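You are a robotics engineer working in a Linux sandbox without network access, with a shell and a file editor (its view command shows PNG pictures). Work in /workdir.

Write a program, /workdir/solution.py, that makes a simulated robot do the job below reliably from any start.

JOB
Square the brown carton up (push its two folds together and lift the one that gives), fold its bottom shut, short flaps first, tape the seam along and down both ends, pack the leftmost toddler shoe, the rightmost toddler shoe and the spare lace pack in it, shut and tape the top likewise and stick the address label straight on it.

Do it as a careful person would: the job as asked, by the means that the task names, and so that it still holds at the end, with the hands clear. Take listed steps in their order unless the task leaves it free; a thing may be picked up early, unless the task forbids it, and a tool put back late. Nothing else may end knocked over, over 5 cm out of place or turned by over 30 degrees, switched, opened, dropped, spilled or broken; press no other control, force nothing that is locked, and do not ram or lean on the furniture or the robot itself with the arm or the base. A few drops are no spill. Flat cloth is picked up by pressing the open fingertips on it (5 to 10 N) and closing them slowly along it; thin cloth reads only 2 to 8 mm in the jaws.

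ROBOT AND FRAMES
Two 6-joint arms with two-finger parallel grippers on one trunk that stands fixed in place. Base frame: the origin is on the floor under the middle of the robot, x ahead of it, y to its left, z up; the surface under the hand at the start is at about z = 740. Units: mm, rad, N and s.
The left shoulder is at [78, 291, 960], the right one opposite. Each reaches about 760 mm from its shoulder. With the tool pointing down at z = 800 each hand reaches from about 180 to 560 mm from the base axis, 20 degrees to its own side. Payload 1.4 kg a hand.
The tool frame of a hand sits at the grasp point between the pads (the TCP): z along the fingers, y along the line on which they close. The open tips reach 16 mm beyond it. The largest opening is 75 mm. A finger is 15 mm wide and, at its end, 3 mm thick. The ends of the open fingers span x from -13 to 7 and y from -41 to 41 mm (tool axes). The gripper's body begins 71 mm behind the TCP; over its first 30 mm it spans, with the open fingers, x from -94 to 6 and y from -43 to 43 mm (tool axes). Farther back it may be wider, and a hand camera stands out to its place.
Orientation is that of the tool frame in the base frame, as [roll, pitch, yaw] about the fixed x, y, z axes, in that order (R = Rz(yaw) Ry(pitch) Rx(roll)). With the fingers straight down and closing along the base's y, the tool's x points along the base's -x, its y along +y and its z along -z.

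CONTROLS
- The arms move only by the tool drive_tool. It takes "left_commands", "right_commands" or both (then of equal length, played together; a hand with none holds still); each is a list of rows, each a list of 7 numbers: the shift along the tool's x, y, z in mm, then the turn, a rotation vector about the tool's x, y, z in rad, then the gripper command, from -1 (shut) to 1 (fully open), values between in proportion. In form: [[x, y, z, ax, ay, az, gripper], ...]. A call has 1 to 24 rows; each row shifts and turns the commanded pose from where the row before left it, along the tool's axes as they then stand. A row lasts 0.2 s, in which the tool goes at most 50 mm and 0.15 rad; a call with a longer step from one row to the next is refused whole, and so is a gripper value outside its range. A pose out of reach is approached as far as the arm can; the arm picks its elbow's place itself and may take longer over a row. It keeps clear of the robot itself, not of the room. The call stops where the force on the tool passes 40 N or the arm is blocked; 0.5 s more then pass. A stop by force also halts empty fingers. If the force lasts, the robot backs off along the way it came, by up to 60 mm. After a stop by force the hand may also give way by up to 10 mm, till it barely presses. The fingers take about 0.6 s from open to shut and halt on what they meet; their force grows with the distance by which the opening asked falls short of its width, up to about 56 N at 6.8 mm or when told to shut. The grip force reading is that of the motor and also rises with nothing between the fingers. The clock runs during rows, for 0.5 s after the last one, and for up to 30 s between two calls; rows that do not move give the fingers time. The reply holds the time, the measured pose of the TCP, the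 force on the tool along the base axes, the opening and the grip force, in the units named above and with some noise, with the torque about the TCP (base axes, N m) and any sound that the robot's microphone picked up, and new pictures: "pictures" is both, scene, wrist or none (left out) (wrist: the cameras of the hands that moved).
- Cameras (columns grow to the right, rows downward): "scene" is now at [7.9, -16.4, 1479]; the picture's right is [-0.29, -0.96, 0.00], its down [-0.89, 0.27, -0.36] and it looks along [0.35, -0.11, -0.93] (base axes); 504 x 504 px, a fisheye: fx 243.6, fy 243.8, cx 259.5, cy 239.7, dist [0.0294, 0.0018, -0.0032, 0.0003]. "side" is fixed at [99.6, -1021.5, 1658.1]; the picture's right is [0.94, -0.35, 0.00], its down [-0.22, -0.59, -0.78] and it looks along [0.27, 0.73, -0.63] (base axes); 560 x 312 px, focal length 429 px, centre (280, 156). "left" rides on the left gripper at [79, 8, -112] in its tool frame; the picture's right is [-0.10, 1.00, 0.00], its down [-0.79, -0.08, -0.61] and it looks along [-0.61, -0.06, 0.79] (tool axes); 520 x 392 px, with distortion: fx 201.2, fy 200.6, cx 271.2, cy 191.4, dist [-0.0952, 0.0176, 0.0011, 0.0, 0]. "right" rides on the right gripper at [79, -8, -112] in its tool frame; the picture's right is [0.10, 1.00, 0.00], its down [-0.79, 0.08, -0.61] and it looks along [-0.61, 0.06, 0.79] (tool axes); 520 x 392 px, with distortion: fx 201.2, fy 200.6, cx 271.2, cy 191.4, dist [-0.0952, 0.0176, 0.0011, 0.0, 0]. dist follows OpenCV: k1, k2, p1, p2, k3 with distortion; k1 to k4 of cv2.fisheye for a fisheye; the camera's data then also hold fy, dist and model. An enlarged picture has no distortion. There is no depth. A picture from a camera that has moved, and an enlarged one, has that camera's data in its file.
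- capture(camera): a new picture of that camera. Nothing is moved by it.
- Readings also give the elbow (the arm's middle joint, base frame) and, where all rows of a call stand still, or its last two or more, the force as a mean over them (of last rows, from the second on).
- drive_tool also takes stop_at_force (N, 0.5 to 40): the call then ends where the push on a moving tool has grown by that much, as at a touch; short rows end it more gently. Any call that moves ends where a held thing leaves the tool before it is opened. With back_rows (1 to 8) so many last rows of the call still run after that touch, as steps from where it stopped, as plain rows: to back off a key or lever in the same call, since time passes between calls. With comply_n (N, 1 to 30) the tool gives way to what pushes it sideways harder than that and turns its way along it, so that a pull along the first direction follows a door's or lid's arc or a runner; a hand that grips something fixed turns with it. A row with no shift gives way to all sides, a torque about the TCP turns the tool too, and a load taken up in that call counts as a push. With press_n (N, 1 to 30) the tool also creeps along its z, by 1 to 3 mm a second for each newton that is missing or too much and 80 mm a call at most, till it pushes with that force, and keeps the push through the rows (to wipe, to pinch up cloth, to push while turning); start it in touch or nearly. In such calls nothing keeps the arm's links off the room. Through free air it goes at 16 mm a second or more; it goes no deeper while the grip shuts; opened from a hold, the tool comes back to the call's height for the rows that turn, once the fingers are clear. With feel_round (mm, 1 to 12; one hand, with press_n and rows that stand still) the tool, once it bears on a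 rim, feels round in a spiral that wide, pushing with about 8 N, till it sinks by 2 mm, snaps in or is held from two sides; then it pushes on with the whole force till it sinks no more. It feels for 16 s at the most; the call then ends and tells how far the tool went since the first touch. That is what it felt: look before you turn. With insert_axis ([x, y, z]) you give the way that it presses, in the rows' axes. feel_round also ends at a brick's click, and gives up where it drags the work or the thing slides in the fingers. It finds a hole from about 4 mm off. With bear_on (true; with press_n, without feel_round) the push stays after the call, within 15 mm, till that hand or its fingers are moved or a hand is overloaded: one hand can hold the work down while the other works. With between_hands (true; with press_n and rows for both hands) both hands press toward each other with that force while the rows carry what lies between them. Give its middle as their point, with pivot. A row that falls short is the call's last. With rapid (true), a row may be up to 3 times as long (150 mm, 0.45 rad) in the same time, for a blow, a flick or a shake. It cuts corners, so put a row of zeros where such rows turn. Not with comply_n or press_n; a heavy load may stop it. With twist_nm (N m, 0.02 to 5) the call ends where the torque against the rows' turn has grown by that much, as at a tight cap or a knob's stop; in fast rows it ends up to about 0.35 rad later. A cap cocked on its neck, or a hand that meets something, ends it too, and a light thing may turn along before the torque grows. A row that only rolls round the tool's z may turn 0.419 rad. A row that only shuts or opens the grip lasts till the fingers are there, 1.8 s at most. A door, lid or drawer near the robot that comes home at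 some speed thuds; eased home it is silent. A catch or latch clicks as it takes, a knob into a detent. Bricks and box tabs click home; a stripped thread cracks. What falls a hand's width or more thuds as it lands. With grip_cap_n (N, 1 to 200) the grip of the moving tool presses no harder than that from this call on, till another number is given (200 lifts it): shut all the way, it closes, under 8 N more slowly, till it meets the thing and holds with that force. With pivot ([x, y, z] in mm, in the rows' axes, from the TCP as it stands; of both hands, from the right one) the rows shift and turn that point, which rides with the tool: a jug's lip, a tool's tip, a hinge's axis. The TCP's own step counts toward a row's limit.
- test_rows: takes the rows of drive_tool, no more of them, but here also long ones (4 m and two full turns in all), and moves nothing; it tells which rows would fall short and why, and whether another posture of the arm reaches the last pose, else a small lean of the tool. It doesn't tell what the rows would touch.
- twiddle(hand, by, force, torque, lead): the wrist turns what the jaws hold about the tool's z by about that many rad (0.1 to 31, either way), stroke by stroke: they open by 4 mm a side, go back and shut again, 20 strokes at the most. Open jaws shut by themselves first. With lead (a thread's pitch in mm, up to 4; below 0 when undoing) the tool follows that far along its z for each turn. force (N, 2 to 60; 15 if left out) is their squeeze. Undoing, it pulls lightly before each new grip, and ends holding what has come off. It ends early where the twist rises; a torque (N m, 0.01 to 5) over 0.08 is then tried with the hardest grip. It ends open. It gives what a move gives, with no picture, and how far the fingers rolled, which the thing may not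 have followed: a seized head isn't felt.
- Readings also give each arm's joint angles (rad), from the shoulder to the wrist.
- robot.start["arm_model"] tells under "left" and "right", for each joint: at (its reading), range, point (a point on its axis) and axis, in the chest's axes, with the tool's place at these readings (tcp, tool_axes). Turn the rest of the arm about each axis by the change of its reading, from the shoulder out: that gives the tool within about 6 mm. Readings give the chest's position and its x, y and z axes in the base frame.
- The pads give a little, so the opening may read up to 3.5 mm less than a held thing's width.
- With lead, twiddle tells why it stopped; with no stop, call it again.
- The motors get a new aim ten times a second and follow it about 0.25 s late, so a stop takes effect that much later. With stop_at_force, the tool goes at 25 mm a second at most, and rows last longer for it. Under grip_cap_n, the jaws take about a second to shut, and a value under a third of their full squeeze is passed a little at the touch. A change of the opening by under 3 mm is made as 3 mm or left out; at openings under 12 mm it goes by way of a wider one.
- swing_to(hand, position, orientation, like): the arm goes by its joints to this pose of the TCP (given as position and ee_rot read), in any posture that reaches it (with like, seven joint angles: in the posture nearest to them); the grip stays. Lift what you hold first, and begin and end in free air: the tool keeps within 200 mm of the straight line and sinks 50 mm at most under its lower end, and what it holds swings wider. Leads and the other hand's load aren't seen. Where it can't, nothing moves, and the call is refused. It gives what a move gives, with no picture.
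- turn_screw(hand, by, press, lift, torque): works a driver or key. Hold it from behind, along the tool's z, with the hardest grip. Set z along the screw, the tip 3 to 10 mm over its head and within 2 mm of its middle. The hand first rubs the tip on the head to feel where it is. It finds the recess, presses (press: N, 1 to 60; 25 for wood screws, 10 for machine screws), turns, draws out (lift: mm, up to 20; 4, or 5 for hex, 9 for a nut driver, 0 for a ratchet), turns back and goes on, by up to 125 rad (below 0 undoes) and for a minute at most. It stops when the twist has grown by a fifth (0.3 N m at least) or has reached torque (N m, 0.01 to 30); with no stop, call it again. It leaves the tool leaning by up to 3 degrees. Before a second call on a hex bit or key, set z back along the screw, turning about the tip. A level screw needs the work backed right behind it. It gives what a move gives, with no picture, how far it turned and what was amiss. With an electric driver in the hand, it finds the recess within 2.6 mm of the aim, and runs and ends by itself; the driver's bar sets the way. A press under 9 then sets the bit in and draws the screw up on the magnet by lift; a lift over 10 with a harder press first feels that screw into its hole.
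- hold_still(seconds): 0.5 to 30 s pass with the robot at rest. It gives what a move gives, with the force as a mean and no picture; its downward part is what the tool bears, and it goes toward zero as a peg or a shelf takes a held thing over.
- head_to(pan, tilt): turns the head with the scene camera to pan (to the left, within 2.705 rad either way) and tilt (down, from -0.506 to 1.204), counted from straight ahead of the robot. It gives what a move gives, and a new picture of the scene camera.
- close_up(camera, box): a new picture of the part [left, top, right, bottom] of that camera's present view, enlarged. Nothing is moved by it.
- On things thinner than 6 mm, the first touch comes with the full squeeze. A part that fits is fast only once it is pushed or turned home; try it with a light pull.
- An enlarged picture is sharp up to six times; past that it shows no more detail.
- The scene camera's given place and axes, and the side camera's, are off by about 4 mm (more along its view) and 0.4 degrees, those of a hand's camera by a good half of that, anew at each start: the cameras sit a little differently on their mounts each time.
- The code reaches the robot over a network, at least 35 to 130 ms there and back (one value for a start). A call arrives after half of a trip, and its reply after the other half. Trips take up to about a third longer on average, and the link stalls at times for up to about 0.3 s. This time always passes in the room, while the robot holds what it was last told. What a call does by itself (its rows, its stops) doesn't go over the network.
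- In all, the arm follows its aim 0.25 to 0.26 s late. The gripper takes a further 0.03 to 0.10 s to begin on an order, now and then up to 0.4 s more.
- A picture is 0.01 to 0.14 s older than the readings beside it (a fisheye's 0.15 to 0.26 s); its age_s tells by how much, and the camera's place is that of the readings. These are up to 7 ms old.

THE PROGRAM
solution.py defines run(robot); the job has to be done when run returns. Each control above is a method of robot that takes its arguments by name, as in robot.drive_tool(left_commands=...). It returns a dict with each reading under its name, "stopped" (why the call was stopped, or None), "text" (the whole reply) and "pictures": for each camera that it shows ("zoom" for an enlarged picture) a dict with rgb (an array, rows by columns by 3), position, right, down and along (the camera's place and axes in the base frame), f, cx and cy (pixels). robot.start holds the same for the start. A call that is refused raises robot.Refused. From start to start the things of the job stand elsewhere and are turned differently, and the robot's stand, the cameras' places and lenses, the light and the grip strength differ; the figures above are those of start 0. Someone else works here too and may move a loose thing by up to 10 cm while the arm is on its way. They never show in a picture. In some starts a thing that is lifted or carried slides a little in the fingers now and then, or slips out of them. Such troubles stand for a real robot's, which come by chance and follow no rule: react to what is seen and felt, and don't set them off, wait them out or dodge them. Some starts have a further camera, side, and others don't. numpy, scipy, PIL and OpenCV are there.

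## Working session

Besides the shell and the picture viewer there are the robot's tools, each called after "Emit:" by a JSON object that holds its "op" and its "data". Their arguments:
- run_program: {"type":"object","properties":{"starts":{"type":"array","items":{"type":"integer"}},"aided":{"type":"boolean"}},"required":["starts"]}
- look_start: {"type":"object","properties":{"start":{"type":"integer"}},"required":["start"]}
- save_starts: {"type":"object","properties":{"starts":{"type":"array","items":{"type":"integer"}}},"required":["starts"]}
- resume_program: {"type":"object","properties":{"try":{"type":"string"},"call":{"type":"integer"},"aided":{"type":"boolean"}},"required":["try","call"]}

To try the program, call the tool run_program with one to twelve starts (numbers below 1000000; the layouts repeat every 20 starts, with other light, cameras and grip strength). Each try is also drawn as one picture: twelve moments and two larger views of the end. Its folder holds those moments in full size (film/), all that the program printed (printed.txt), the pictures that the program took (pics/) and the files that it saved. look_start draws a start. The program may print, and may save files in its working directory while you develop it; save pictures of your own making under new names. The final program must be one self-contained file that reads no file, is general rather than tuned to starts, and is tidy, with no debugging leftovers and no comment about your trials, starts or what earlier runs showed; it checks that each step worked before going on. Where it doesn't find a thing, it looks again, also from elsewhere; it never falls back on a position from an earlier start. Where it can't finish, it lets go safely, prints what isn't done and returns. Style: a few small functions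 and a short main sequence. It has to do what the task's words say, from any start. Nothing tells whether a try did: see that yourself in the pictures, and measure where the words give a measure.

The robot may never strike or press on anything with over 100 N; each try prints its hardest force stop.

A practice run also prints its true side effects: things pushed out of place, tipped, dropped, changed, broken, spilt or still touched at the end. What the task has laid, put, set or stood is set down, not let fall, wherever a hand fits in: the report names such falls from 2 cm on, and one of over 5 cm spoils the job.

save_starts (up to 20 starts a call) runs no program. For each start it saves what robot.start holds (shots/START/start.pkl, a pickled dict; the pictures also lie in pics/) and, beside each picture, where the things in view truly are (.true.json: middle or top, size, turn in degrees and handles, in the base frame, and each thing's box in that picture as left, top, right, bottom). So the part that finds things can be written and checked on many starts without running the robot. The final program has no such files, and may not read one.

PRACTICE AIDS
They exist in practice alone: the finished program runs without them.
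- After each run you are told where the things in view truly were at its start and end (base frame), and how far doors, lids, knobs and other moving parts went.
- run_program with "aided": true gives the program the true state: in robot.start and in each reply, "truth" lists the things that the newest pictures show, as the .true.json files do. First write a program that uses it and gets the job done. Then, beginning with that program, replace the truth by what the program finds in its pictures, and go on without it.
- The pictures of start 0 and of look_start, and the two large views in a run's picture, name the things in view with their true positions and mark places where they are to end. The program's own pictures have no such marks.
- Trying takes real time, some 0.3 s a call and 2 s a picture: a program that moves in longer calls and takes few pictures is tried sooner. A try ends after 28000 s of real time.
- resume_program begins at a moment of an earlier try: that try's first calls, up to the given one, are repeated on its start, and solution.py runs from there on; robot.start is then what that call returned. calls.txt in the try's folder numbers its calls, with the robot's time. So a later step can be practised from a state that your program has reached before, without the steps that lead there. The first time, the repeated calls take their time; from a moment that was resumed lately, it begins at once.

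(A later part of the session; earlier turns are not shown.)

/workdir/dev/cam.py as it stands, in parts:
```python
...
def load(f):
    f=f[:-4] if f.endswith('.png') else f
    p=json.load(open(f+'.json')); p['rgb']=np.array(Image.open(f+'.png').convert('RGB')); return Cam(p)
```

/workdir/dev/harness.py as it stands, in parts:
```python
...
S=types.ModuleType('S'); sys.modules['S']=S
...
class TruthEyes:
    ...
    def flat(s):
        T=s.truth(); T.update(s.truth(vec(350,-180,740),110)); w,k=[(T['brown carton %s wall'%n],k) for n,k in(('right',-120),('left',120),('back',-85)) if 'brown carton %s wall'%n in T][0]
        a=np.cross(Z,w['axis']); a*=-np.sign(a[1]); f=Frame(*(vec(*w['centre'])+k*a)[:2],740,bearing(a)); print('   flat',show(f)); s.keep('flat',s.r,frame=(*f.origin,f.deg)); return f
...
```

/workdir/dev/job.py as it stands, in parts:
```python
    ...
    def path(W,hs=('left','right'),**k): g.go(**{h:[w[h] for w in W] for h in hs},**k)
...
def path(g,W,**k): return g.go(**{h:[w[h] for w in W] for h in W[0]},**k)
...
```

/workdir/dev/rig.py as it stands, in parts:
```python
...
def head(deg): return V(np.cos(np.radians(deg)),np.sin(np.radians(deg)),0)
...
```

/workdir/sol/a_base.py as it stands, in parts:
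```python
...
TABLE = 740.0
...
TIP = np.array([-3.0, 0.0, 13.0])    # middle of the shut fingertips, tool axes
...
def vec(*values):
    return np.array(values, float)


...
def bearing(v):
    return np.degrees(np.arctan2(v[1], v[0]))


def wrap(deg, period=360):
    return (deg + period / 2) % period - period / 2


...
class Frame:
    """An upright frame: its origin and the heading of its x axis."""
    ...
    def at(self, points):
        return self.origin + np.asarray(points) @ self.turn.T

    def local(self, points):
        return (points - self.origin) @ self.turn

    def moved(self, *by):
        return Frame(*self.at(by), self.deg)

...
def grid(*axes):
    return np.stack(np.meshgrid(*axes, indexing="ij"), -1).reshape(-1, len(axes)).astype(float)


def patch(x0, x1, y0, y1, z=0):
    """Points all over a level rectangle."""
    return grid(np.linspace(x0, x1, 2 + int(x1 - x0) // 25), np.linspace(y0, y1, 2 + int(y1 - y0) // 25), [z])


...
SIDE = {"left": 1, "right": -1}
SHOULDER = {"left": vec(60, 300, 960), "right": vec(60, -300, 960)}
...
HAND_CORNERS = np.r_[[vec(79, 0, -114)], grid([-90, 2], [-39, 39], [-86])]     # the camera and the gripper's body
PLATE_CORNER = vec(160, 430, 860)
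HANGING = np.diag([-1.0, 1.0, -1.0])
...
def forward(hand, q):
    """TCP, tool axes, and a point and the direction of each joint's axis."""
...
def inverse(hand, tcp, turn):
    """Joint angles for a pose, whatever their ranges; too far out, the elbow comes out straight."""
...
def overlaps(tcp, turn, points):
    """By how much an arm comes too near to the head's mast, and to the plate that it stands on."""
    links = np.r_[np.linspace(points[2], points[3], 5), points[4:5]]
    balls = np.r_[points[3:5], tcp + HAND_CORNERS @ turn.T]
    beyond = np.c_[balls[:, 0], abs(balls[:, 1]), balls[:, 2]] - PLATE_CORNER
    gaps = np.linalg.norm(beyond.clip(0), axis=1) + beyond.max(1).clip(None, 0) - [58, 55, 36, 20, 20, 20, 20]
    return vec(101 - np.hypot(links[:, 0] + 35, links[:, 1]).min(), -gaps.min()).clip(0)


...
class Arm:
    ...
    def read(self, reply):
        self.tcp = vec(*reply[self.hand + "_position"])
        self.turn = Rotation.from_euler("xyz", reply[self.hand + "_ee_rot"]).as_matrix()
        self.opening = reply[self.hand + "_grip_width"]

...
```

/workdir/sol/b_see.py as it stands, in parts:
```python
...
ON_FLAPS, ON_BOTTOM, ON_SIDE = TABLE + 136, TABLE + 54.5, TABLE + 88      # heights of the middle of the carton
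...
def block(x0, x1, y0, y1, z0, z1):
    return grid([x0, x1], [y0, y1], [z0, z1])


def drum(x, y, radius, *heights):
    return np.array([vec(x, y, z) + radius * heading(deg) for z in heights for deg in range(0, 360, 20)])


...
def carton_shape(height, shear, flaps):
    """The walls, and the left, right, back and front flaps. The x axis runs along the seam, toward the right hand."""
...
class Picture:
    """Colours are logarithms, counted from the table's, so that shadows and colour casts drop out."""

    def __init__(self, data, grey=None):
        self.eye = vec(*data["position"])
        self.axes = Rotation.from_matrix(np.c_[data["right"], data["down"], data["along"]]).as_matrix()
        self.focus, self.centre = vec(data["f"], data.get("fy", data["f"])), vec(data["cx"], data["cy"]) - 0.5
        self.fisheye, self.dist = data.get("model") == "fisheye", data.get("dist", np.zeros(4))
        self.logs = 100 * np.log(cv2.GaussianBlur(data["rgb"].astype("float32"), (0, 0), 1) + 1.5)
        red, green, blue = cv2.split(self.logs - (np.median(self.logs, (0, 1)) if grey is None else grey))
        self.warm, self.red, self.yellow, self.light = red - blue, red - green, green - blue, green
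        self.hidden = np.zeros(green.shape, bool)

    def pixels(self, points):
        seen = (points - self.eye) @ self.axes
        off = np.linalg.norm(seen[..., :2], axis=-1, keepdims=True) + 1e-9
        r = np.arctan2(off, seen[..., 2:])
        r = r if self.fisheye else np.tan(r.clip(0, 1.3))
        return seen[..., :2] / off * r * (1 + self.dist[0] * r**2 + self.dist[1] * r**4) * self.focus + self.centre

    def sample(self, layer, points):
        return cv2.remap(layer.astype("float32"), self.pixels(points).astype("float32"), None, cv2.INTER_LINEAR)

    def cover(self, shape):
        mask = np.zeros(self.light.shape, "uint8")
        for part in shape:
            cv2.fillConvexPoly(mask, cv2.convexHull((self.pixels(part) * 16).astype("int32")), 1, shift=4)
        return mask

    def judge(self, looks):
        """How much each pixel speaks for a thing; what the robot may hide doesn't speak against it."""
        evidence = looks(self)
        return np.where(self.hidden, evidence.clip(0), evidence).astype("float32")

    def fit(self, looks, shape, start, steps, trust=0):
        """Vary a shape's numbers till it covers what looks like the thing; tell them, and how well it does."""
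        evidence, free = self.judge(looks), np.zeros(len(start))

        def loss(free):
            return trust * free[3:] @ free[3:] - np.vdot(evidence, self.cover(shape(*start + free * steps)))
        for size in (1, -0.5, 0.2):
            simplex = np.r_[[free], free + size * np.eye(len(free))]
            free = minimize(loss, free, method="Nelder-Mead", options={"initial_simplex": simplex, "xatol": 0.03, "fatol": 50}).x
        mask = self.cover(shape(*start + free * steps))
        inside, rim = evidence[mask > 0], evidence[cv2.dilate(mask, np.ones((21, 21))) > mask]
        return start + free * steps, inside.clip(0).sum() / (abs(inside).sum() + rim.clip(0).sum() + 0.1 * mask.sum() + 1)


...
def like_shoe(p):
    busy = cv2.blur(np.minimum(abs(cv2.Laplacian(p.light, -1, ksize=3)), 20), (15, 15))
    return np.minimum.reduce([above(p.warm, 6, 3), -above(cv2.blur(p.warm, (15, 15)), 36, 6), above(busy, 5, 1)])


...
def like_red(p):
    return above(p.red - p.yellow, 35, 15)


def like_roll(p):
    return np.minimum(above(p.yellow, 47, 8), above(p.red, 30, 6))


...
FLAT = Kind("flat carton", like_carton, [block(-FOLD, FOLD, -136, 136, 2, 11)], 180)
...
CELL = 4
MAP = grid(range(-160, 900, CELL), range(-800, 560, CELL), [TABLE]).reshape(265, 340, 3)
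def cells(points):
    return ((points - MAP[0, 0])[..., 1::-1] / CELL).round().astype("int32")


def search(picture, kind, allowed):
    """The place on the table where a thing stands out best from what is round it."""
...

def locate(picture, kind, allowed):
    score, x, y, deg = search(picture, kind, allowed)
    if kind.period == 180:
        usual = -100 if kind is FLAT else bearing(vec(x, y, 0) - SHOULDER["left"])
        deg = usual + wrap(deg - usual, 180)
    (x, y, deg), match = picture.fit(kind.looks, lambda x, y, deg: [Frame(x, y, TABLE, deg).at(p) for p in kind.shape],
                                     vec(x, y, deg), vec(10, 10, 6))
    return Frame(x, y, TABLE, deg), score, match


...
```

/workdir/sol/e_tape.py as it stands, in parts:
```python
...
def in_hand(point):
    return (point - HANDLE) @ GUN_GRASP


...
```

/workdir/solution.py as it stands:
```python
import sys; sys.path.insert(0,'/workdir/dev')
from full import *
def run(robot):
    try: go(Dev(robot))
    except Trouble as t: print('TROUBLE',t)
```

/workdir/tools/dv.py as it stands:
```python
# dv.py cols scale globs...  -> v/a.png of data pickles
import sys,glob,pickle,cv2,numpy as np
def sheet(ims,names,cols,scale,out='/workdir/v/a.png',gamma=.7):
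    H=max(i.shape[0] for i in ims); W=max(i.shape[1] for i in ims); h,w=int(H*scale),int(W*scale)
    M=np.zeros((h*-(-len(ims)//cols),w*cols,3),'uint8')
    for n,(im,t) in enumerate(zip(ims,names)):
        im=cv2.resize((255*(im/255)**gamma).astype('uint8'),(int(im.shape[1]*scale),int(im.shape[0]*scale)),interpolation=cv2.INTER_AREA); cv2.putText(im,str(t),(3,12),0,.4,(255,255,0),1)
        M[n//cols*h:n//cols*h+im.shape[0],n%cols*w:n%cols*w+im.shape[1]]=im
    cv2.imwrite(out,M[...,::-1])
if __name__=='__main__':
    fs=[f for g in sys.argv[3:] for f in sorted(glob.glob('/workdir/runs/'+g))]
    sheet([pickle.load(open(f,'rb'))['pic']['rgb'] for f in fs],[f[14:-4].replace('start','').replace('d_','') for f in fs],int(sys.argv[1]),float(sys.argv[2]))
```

```bash
cd /workdir; python3 - <<'E'
s=open('/workdir/sol/b_see.py').read()
s=s.replace('''    def __init__(self, data, grey=None):
        self.eye = vec(*data["position"])
        self.axes = Rotation.from_matrix(np.c_[data["right"], data["down"], data["along"]]).as_matrix()
''','''    def __init__(self, data):
        self.told = vec(*data["position"]), Rotation.from_matrix(np.c_[data["right"], data["down"], data["along"]])
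''').replace('''        red, green, blue = cv2.split(self.logs - (np.median(self.logs, (0, 1)) if grey is None else grey))
        self.warm, self.red, self.yellow, self.light = red - blue, red - green, green - blue, green
        self.hidden = np.zeros(green.shape, bool)
''','''        self.hidden = np.zeros(self.logs.shape[:2], bool)
        self.remount(np.zeros(6))

    def remount(self, error):
        eye, turn = self.told
        self.eye, self.axes = eye + turn.apply(error[:3]), (turn * Rotation.from_rotvec(error[3:])).as_matrix()

    def table_colour(self, area):
        logs = self.sample(self.logs, area).reshape(-1, 3)
        logs = logs[logs[:, 1] > np.percentile(logs[:, 1], 80) - 70]
        warm = logs[:, 0] - logs[:, 2]
        level = np.percentile(warm, 25)
        for _ in range(5):
            level = warm[abs(warm - level) < 4].mean()
        return logs[abs(warm - level) < 4].mean(0)

    def balance(self, table):
        red, green, blue = cv2.split(self.logs - table)
        self.warm, self.red, self.yellow, self.light = red - blue, red - green, green - blue, green
''').replace("mask = np.zeros(self.light.shape","mask = np.zeros(self.hidden.shape")
a=s.index('def locate(')
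s=s[:a]+'''def locate(picture, kind, near, within, count=1):
    """The frames of up to so many things of a kind."""
    allowed, found = np.linalg.norm((MAP - near)[..., :2], axis=2) < within, []
    for _ in range(count):
        score, x, y, deg = search(picture, kind, allowed)
        usual = -100 if kind is FLAT else bearing(vec(x, y, 0) - SHOULDER["left"])
        (x, y, deg), match = picture.fit(kind.looks, lambda x, y, deg: [Frame(x, y, TABLE, deg).at(p) for p in kind.shape],
                                         vec(x, y, usual + wrap(deg - usual, kind.period)), vec(10, 10, 6))
        seen(kind.name, picture, Frame(x, y, TABLE, deg), score, match)
        if score > 0.6 and match > 0.6:
            found.append(Frame(x, y, TABLE, deg))
            allowed &= np.linalg.norm(found[-1].local(MAP)[..., :2] / [110, 45], axis=2) > 1
    return found


def mounting_error(picture):
    """How the head's camera truly sits, from the edges of the plate that the arms stand on."""
    front, side, top = PLATE_CORNER
    points = np.r_[grid([-75, front], range(-410, 411, 20), [top]), grid(range(-65, 156, 6), [-side, side], [top])]
    points = points[picture.sample(picture.hidden, points[None])[0] == 0]
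    outward, offsets = np.where(abs(points[:, 1:2]) == side, Y, X), np.arange(-22, 22, 0.5)
    profiles = picture.sample(np.exp(picture.logs / 100), points[:, None] + outward[:, None] * offsets[:, None])
    contrast = np.linalg.norm(cv2.GaussianBlur(np.gradient(profiles, axis=1), (21, 1), 4), axis=2)
    sights = (points + outward * offsets[contrast.argmax(1), None] - picture.eye) @ picture.axes
    likely = vec(4, 4, 8, 0.007, 0.007, 0.007)

    def misfit(error):
        picture.remount(error * likely)
        rays = sights @ picture.axes.T
        hits = picture.eye + rays * (top - picture.eye[2]) / rays[:, 2:]
        return np.r_[((hits - points) * outward).sum(1), 1.5 * error]
    return least_squares(misfit, np.zeros(6), loss="soft_l1").x * likely


class Eyes:
    def __init__(self, arms):
        self.arms = arms
        self.turn_head(0)
        self.table, self.error = self.head.table_colour(MAP[105:205, 90:240]), mounting_error(self.head)
        self.turn_head(-0.25)
        self.clear = None

    def turn_head(self, pan):
        self.head = Picture(self.arms.call("head_to", pan=pan, tilt=1.15)["pictures"]["scene"])
        self.head.hidden = self.head.cover(self.robot_shape()[1:]) > 0

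    def robot_shape(self):
        parts, girth = [block(-75, 170, -435, 435, 810, 860)], drum(0, 0, 50, -35, 35)
        for arm in (self.arms.left, self.arms.right):
            joints = forward(arm.hand, inverse(arm.hand, arm.tcp, arm.turn))[2]
            chain = [joints[0] - 70 * Z, *joints[1:5], arm.place(-25 * Z), arm.place(HAND_CORNERS[0]), joints[4]]
            parts += [np.r_[one + girth, other + girth] for one, other in zip(chain, chain[1:])]
        return parts

    def look(self, point, half):
        u, v = self.head.pixels(point).clip(half, len(self.head.logs) - half).astype(int).tolist()
        reply = self.arms.call("close_up", camera="scene", box=[u - half, v - half, u + half, v + half])
        picture = Picture(reply["pictures"]["zoom"])
        picture.remount(self.error)
        picture.balance(self.table)
        picture.hidden = picture.cover(self.robot_shape()) > 0
        return picture

    def find(self, kind, near, within, count=1):
        """Things of a kind, as the head sees them."""
        return locate(self.look(near, int(min(45 + within / 5, 125))), kind, near, within, count)

    def peek(self, hand, kind, near, within, count=1):
        """Things of a kind, as a hand's camera sees them."""
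        picture = Picture(self.arms.call("capture", camera=hand)["pictures"][hand])
        picture.balance(picture.table_colour(near + patch(-150, 150, -150, 150)[None]))
        picture.hidden = picture.light < -90
        return locate(picture, kind, near, within, count)

    def survey(self, flat):
        """Map how far each place of the table is from the things on it."""
        p = self.look(vec(420, -200, TABLE), 140)
        taken = (like_shoe(p) > 0) | (abs(p.warm - 25) > 35) | (p.light > 45) & (p.warm > 4)
        taken &= ~p.hidden & (p.cover([flat.at(FLAT.shape[0] * [1.04, 1.06, 1])]) == 0)
        taken = cv2.morphologyEx((p.sample(taken, MAP) > 0.5).astype("uint8"), cv2.MORPH_OPEN, np.ones((3, 3)))
        self.clear = CELL * (cv2.distanceTransform(1 - taken, cv2.DIST_L2, 5) - cv2.distanceTransform(taken, cv2.DIST_L2, 5))

    def room(self, points):
        columns, rows = cells(points).T
        return self.clear[rows, columns].min()

    def carton(self, guess, flaps=(0, 0, 0, 0)):
        """The squared carton's frame, with its shear and its flaps' angles, or None."""
        height = guess.origin[2]

        def shape(x, y, deg, shear=0, *angles):
            return Frame(x, y, height, deg).at(carton_shape(height, shear, angles or flaps))
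        picture = self.look(guess.origin + 30 * Z, 95)
        place = picture.fit(like_carton, shape, vec(*guess.origin[:2], guess.deg), vec(30, 30, 12))[0]
        fit, match = picture.fit(like_carton, shape, vec(*place, 0, *flaps), vec(6, 6, 3, 5, 12, 12, 12, 12), trust=25)
        box = Frame(*fit[:2], height, fit[2])
        box.shear, box.flaps = fit[3], fit[4:]
        seen("carton", picture, box, 1, match)
        return box if match > 0.75 else None


def seen(*what):
    pass
'''
open('/workdir/sol/b_see.py','w').write(s)
E
sed -i 's/PLATE_CORNER = vec(160, 430, 860)/PLATE_CORNER = vec(165, 430, 860)/; s/- \[58, 55, 36, 20, 20, 20, 20\]/- [55, 52, 33, 17, 17, 17, 17]/' sol/a_base.py
cat > tools/t_carton.py <<'E'
import sys,time; sys.path[:0]=['/workdir/dev','/workdir/tools']
from harness import *
from dv import sheet
from PIL import Image
def loadpic(f):
    p=json.load(open(f[:-4]+'.json')); p['rgb']=np.array(Image.open(f).convert('RGB')); return p
class FA:
    def __init__(s,run):
        s.left,s.right=[types.SimpleNamespace(hand=h) for h in SIDE]; s.set(pickle.load(open(sorted(glob.glob(run+'/d_*'))[0],'rb')))
        s.pic=loadpic([f for f in sorted(glob.glob(run+'/pics/*_scene.png')) if '/000' not in f][0])
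    def set(s,d):
        s.pic=d['pic']
        for a in(s.left,s.right): a.tcp,a.turn,_=d['arms'][a.hand]; a.place=lambda at=TIP,a=a:a.tcp+a.turn@at
    def __getitem__(s,h): return getattr(s,h)
    def call(s,n,**k): return dict(pictures={c:s.pic for c in('scene','zoom','left','right')})
def draw(rgb,p,shape):
    im=rgb.copy()
    for part in shape: cv2.polylines(im,[cv2.convexHull(p.pixels(part).round().astype('int32'))],True,(0,255,0))
    return im
last={}
S.seen=lambda n,p,F,s,m:last.update(p=p,F=F,s=s,m=m)
if __name__=='__main__':
  ims=[];N=[]
  for run in sorted(glob.glob('/workdir/runs/'+sys.argv[1])):
    fs=sorted(glob.glob(run+'/d_*box*'))
    if not fs: continue
    A=FA(run); e=Eyes(A); print(run[14:],e.error*[1,1,1,57,57,57])
    for f in fs:
        d=pickle.load(open(f,'rb')); A.set(d); z=min((ON_SIDE,ON_FLAPS,ON_BOTTOM),key=lambda z:abs(z-d['c'][2])); T=Frame(*d['c'][:2],z,wrap(bearing(d['a'])+55,180)-55)
        now={t['name']:t.get('now') for t in d['truth']}; fl=[now.get('brown carton %s bottom flap'%n) for n in('left','right','back','front')]
        g=T.moved(40,-30,0); g=Frame(*g.origin,g.deg+8); t0=time.time(); e.carton(g,[0 if x is None else 45*round(x/45) for x in fl]); F=last['F']
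        print(f[-11:-8],T.local(F.origin)[:2],'%.1f'%(F.deg-T.deg),'sh %.0f/%.0f'%(F.shear,np.degrees(np.arcsin(d['a']@d['b']))),F.flaps.round(),fl,'%.2f %.1fs'%(last['m'],time.time()-t0))
        ims.append(draw(d['pic']['rgb'],last['p'],F.at(carton_shape(z,F.shear,F.flaps)))); N.append(f[-11:-8])
  sheet(ims[:12],N,4,.6)
E
python3 tools/t_carton.py '081*'
```

```text
081_start23 [ 0.1 -3.3  6.6 -0.3 -0.2 -0.3]
035 [ 3.8 -2.1] -0.1 sh 0/2 [ 5.  7. 10. -4.] [0.0, -0.0, 0.0, None] 0.89 0.3s
048 [3.2 3.8] 0.2 sh 15/13 [ 2.  2. -5. -1.] [0.0, -0.0, None, 0.2] 0.87 0.3s
054 [4.5 3.3] -0.4 sh 9/8 [-0.  2. -4. -2.] [0.0, -1.0, -7.7, 0.2] 0.86 0.3s
061 [4.5 2.7] 0.4 sh 6/4 [15.  4. -9. -1.] [21.9, 0.4, -7.7, -1.5] 0.75 0.3s
075 [-2.6  4. ] -0.0 sh -3/2 [ 94. 102. -32.  -3.] [92.4, 93.2, -7.7, -1.5] 0.81 0.3s
087 [1.5 0.2] 0.6 sh 4/2 [93. 87.  3. 38.] [88.5, 88.3, 2.2, 34.9] 0.86 0.3s
095 [-1.2  1.8] -0.5 sh -2/-1 [139.  80.  17.  34.] [86.0, 88.3, 6.2, 34.1] 0.66 0.3s
081_start40 [-2.2 -7.8  5.6 -0.6 -0.6  0.5]
056 [-1.4 -5.8] -0.7 sh 2/4 [ 3.  3. -1.  0.] [0.2, -0.0, 0.0, 0.7] 0.89 0.3s
069 [1.  1.5] 0.4 sh 12/10 [ 3.  4. -4. -1.] [0.2, -0.0, None, -1.1] 0.87 0.3s
075 [1.9 1.4] 0.1 sh 7/5 [ 3.  4. -3. -1.] [0.2, 0.6, -7.1, -1.1] 0.87 0.3s
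083 [0.8 1.2] 0.2 sh 1/-2 [27.  5.  5. -1.] [24.0, 1.4, -7.1, -1.1] 0.76 0.3s
098 [-3.5  2.1] 0.0 sh -0/2 [96. 90.  1. -2.] [95.5, 95.8, -7.1, -1.4] 0.81 0.2s
109 [ 2.  -0.3] 0.1 sh 3/2 [94. 74.  6. 38.] [88.6, 89.1, 4.3, 36.2] 0.86 0.3s
116 [-0.1  0.7] 0.2 sh 7/2 [100.  90.   8.  33.] [89.2, 88.8, 2.2, 32.9] 0.77 0.3s
```

```bash
cd /workdir; cat > /tmp/h.py <<'E'
import sys; sys.path[:0]=['/workdir/dev','/workdir/tools']
from t_carton import *
ims=[];N=[]
SH=[drum(35,10,53,-25,25),block(-153,-25,-28.5,-6.5,-15,15)]
def like_gun(p): return np.maximum(like_red(p),like_roll(p))
items=[]
for f in sorted(glob.glob('/workdir/runs/07[25]*/hub_*')):
    pic,tcp,turn,c,h,p=pickle.load(open(f,'rb')); items.append((f[14:17]+f[-8:-4],pic,tcp,turn,p,None))
for f in sorted(glob.glob('/workdir/runs/081*/d_*roller*')):
    d=pickle.load(open(f,'rb')); items.append((f[14:17]+f[-15:-11],d['pic'],*d['arms']['right'][:2],d['p'],f))
d8=pickle.load(open('/workdir/looks/8.pkl','rb')); h8=Picture(d8['park']['pictures']['scene']); t8=h8.table_colour(MAP[105:205,90:240]); e8=mounting_error(h8)
for n,pic,tcp,turn,p,f in items:
    if f: A=FA(os.path.dirname(f)); e=Eyes(A); A.set(pickle.load(open(f,'rb'))); P=e.look(tcp,50)
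    else: P=Picture(pic); P.remount(e8); P.balance(t8); P.hidden=(abs(P.warm)<14)&(P.light<-25)
    def place(pts,*u): return tcp+u[:3]+Rotation.from_rotvec(u[3:]).apply(in_hand(pts))@turn.T
    ev=P.judge(like_gun); st=vec(5,5,5,.08,.08,.08)
    loss=lambda u:150*u@u-np.vdot(ev,P.cover([place(s,*u*st) for s in SH])); u=np.zeros(6)
    for size in(1,-.5,.2): u=minimize(loss,u,method='Nelder-Mead',options=dict(initial_simplex=np.r_[[u],u+size*np.eye(6)],xatol=.03,fatol=50)).x
    G=turn@GUN_GRASP.T; print(n,'before',(place(ROLLER,*u*0)-p)@G,'after',(place(ROLLER,*u*st)-p)@G,u)
    ims+=[draw(pic['rgb'],P,[place(s,*u*st) for s in SH+[drum(141,-50,12,-25,25)]]),np.repeat((127+127*ev).astype('uint8')[...,None],3,2)]; N+=[n,'']
sheet(ims[-16:-4],N[-16:-4],4,.6)
E
python3 /tmp/h.py
```

```text
072_209 before [17.1 23.3 21. ] after [ 5.3  3.8 -4.8] [-0.1 -0.6  1.1 -0.4 -1.9  1.4]
072_238 before [14.4 24.4 19. ] after [ 3.8  2.5 -3.9] [-0.  -0.3  0.9 -0.6 -1.7  1.5]
072_246 before [ 4.1 15.9 22.5] after [-1.3 13.3 40.1] [-0.6  1.9 -0.6 -0.7  1.2 -0.4]
072_259 before [ 6.1 16.3 28.6] after [-1.7  3.2  8.6] [ 0.4  1.7 -0.   0.2 -0.8  0.7]
075_209 before [17.3 22.9 12.7] after [ 6.   5.5 -4.9] [ 0.2 -0.8  1.2 -0.5 -1.3  1.4]
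075_239 before [12.7 23.6 12.3] after [  3.7 -10.5   1. ] [ 0.1  0.1 -0.  -1.2 -1.   2.2]
075_249 before [ 3.8 14.1 12.2] after [-1.8  6.9 32.9] [-0.5  1.5 -0.6 -0.7  1.4 -0. ]
075_262 before [ 9.1 14.8 23.5] after [-1.  -3.5 -1.6] [ 0.   1.7 -0.5 -0.  -1.4  0.9]
081_115 before [ 1.6 11.  -5.6] after [ 3.6  4.8 -3.2] [-0.9 -0.8 -0.5  0.1 -0.2  0.3]
081_143 before [ 5.1  8.4 32. ] after [ 3.4 -1.8 -5.6] [-0.8 -0.6 -0.8 -0.  -2.8  0.5]
081_138 before [  8.7 -11.4  -1.1] after [  7.8 -11.9  -0. ] [-0.2 -0.7  0.1  0.1 -0.1  0.1]
081_165 before [  9.8 -20.3  38. ] after [ 5.1 -7.  -1.2] [ 0.6 -0.6  0.7 -0.4 -2.7 -0.6]
```

View /workdir/v/a.png

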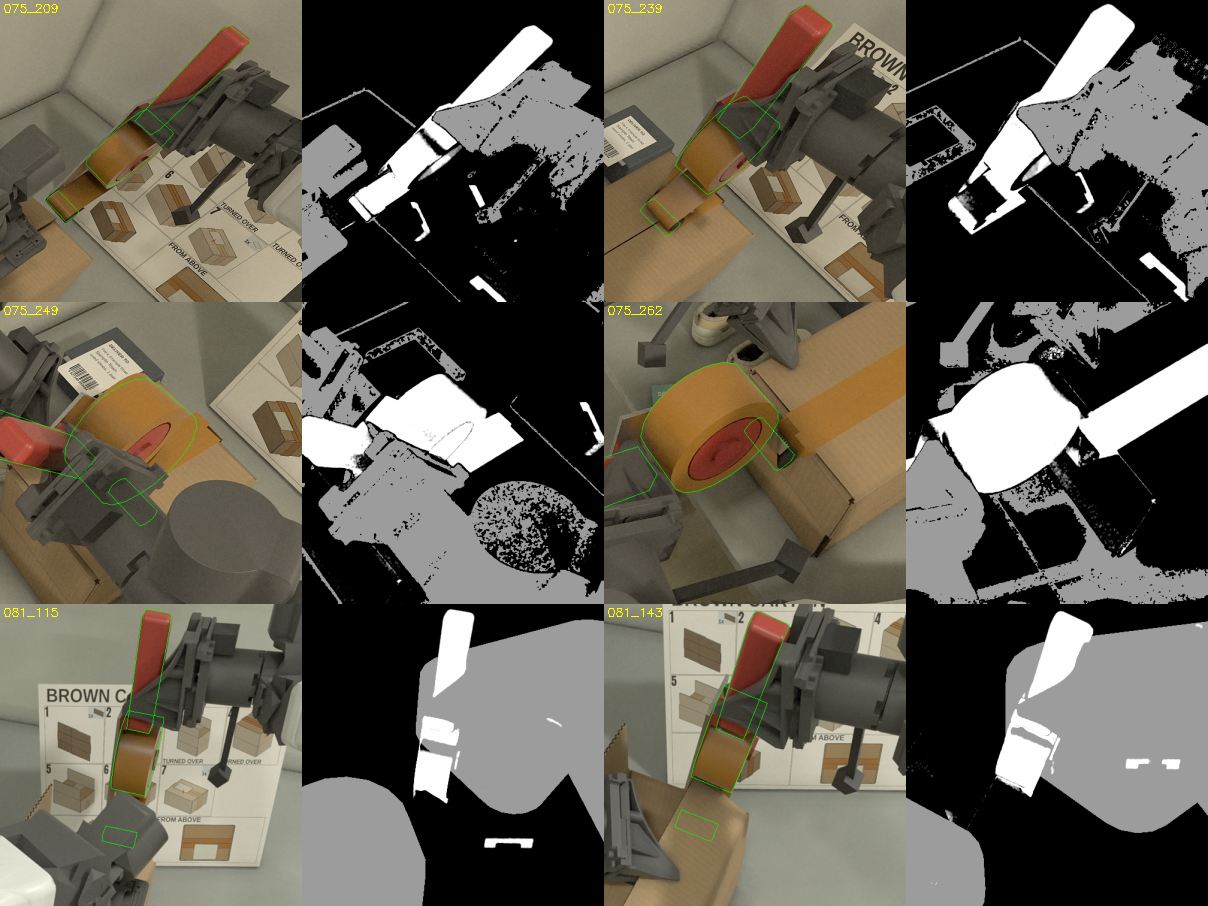

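```bash
cd /workdir; cat runs/076_start3/solution.py | head -30; cat runs/078_start3/solution.py; cat runs/078_start3/printed.txt | cut -c1-200
```

```text
import sys; sys.path.insert(0,'/workdir/dev')
from harness import *
def run(robot):
    d=Dev(robot); arms,eyes=d.arms,d.eyes; eyes.survey()
    lab=Frame(673,30,815,-12); turn=tool(slant(heading(15),75),-Y)
    def at(back,up=0,jaw=40): return {'right':lab.goal(vec(-57+19,0,up)-back*heading(15),turn,jaw,NIL,vec(-3,0,16))}
    print(lean('right',at(0)['right']))
    rest_hands(arms,0); d.zoom('scene',lab.origin,30); d.zoom('side',lab.origin,35)
    arms.travel(at(70,90)); arms.settle(at(45)); d.show()
    d.zoom('side',lab.origin,45); d.tap.capture(camera='right'); d.mark('before')
import sys; sys.path.insert(0,'/workdir/dev')
from harness import *
def run(robot):
    d=Dev(robot); arms,eyes=d.arms,d.eyes
    lab=Frame(455,-150,754,15); A=vec(-3,0,16)
    def at(x,up,jaw=None,push=0): return {'right':lab.goal(vec(x,0,up),tool(slant(heading(15),52),-Y),jaw,push*X,A)}
    def lt(x,up,f=0): return {'left':lab.goal(vec(x,0,up+3),tool(slant(-Y,25),Y),40,-f*Z)}
    def st(tag,pic=False):
        T=eyes.truth(); print(tag,lab.local(arms.right.place(A)),arms.right.opening,*[(lab.local(vec(*t['centre'])).round().tolist(),t['yaw'],t['tilt'],t['foot_top_z']) for n,t in T.items() if 'address' in n])
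        if pic: d.zoom('side',lab.origin+20*Z,40)
    arms.travel(at(-10,120),20); st('over',1)
    for x,up in((-10,90),(-10,70),(-20,50),(-28,30),(-35,12)):
        arms.move(at(x,up),speed=6); st(up,up in(50,12))
    d.mark('laid')
    arms.move(at(-45,12),speed=6); st('pulled')
    arms.travel(lt(25,100)); arms.settle(lt(25,30)); arms.move(lt(25,0),lt(25,0,8),speed=6); st('pressed')
    arms.move(at(-45,18,14),speed=4,wait=2); st('open',1)
    arms.move(at(-60,18),speed=4); st('back'); arms.move(at(-100,25),speed=5); st('back',1)
    arms.move(lt(25,30),lt(25,100)); st('free',1)
resumed runs/077_start3/ck_off.pkl
over [ -9.7  -0.  121.5] 0.3 ([7.0, 4.0, 93.0], -78.0, 51, [805.0, 890.0])
90 [-11.5   0.1  88.1] 0.3 ([6.0, 3.0, 60.0], -78.0, 51, [771.0, 857.0])
70 [-13.2  -1.   67. ] 0.3 ([6.0, 2.0, 41.0], -78.0, 48, [753.0, 836.0])
50 [-22.3  -0.   47.9] 0.3 ([5.0, 1.0, 31.0], -78.0, 34, [753.0, 817.0])
30 [-30.2   1.1  28.5] 0.3 ([1.0, 2.0, 22.0], -78.0, 22, [753.0, 798.0])
12 [-36.1   1.   11.5] 0.3 ([-3.0, 1.0, 13.0], -78.0, 4, [753.0, 781.0])
== laid: call 59
pulled [-45.3  -0.4  12.5] 0.3 ([-12.0, -1.0, 13.0], -79.0, 5, [753.0, 782.0])
pressed [-47.   -1.   10.2] 0.3 ([-14.0, -1.0, 12.0], -79.0, 2, [753.0, 779.0])
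open [-46.4  -0.6  17.7] 14.3 ([-15.0, -1.0, 12.0], -79.0, 2, [753.0, 779.0])
back [-61.9   0.4  16.2] 14.3 ([-17.0, -2.0, 7.0], -79.0, 2, [753.0, 769.0])
back [-101.6    0.8   24.7] 14.3 ([-18.0, -1.0, 0.0], -79.0, 2, [753.0, 755.0])
free [-101.7    0.8   24.6] 14.3 ([-19.0, -1.0, -1.0], -79.0, 0, [753.0, 754.0])
```

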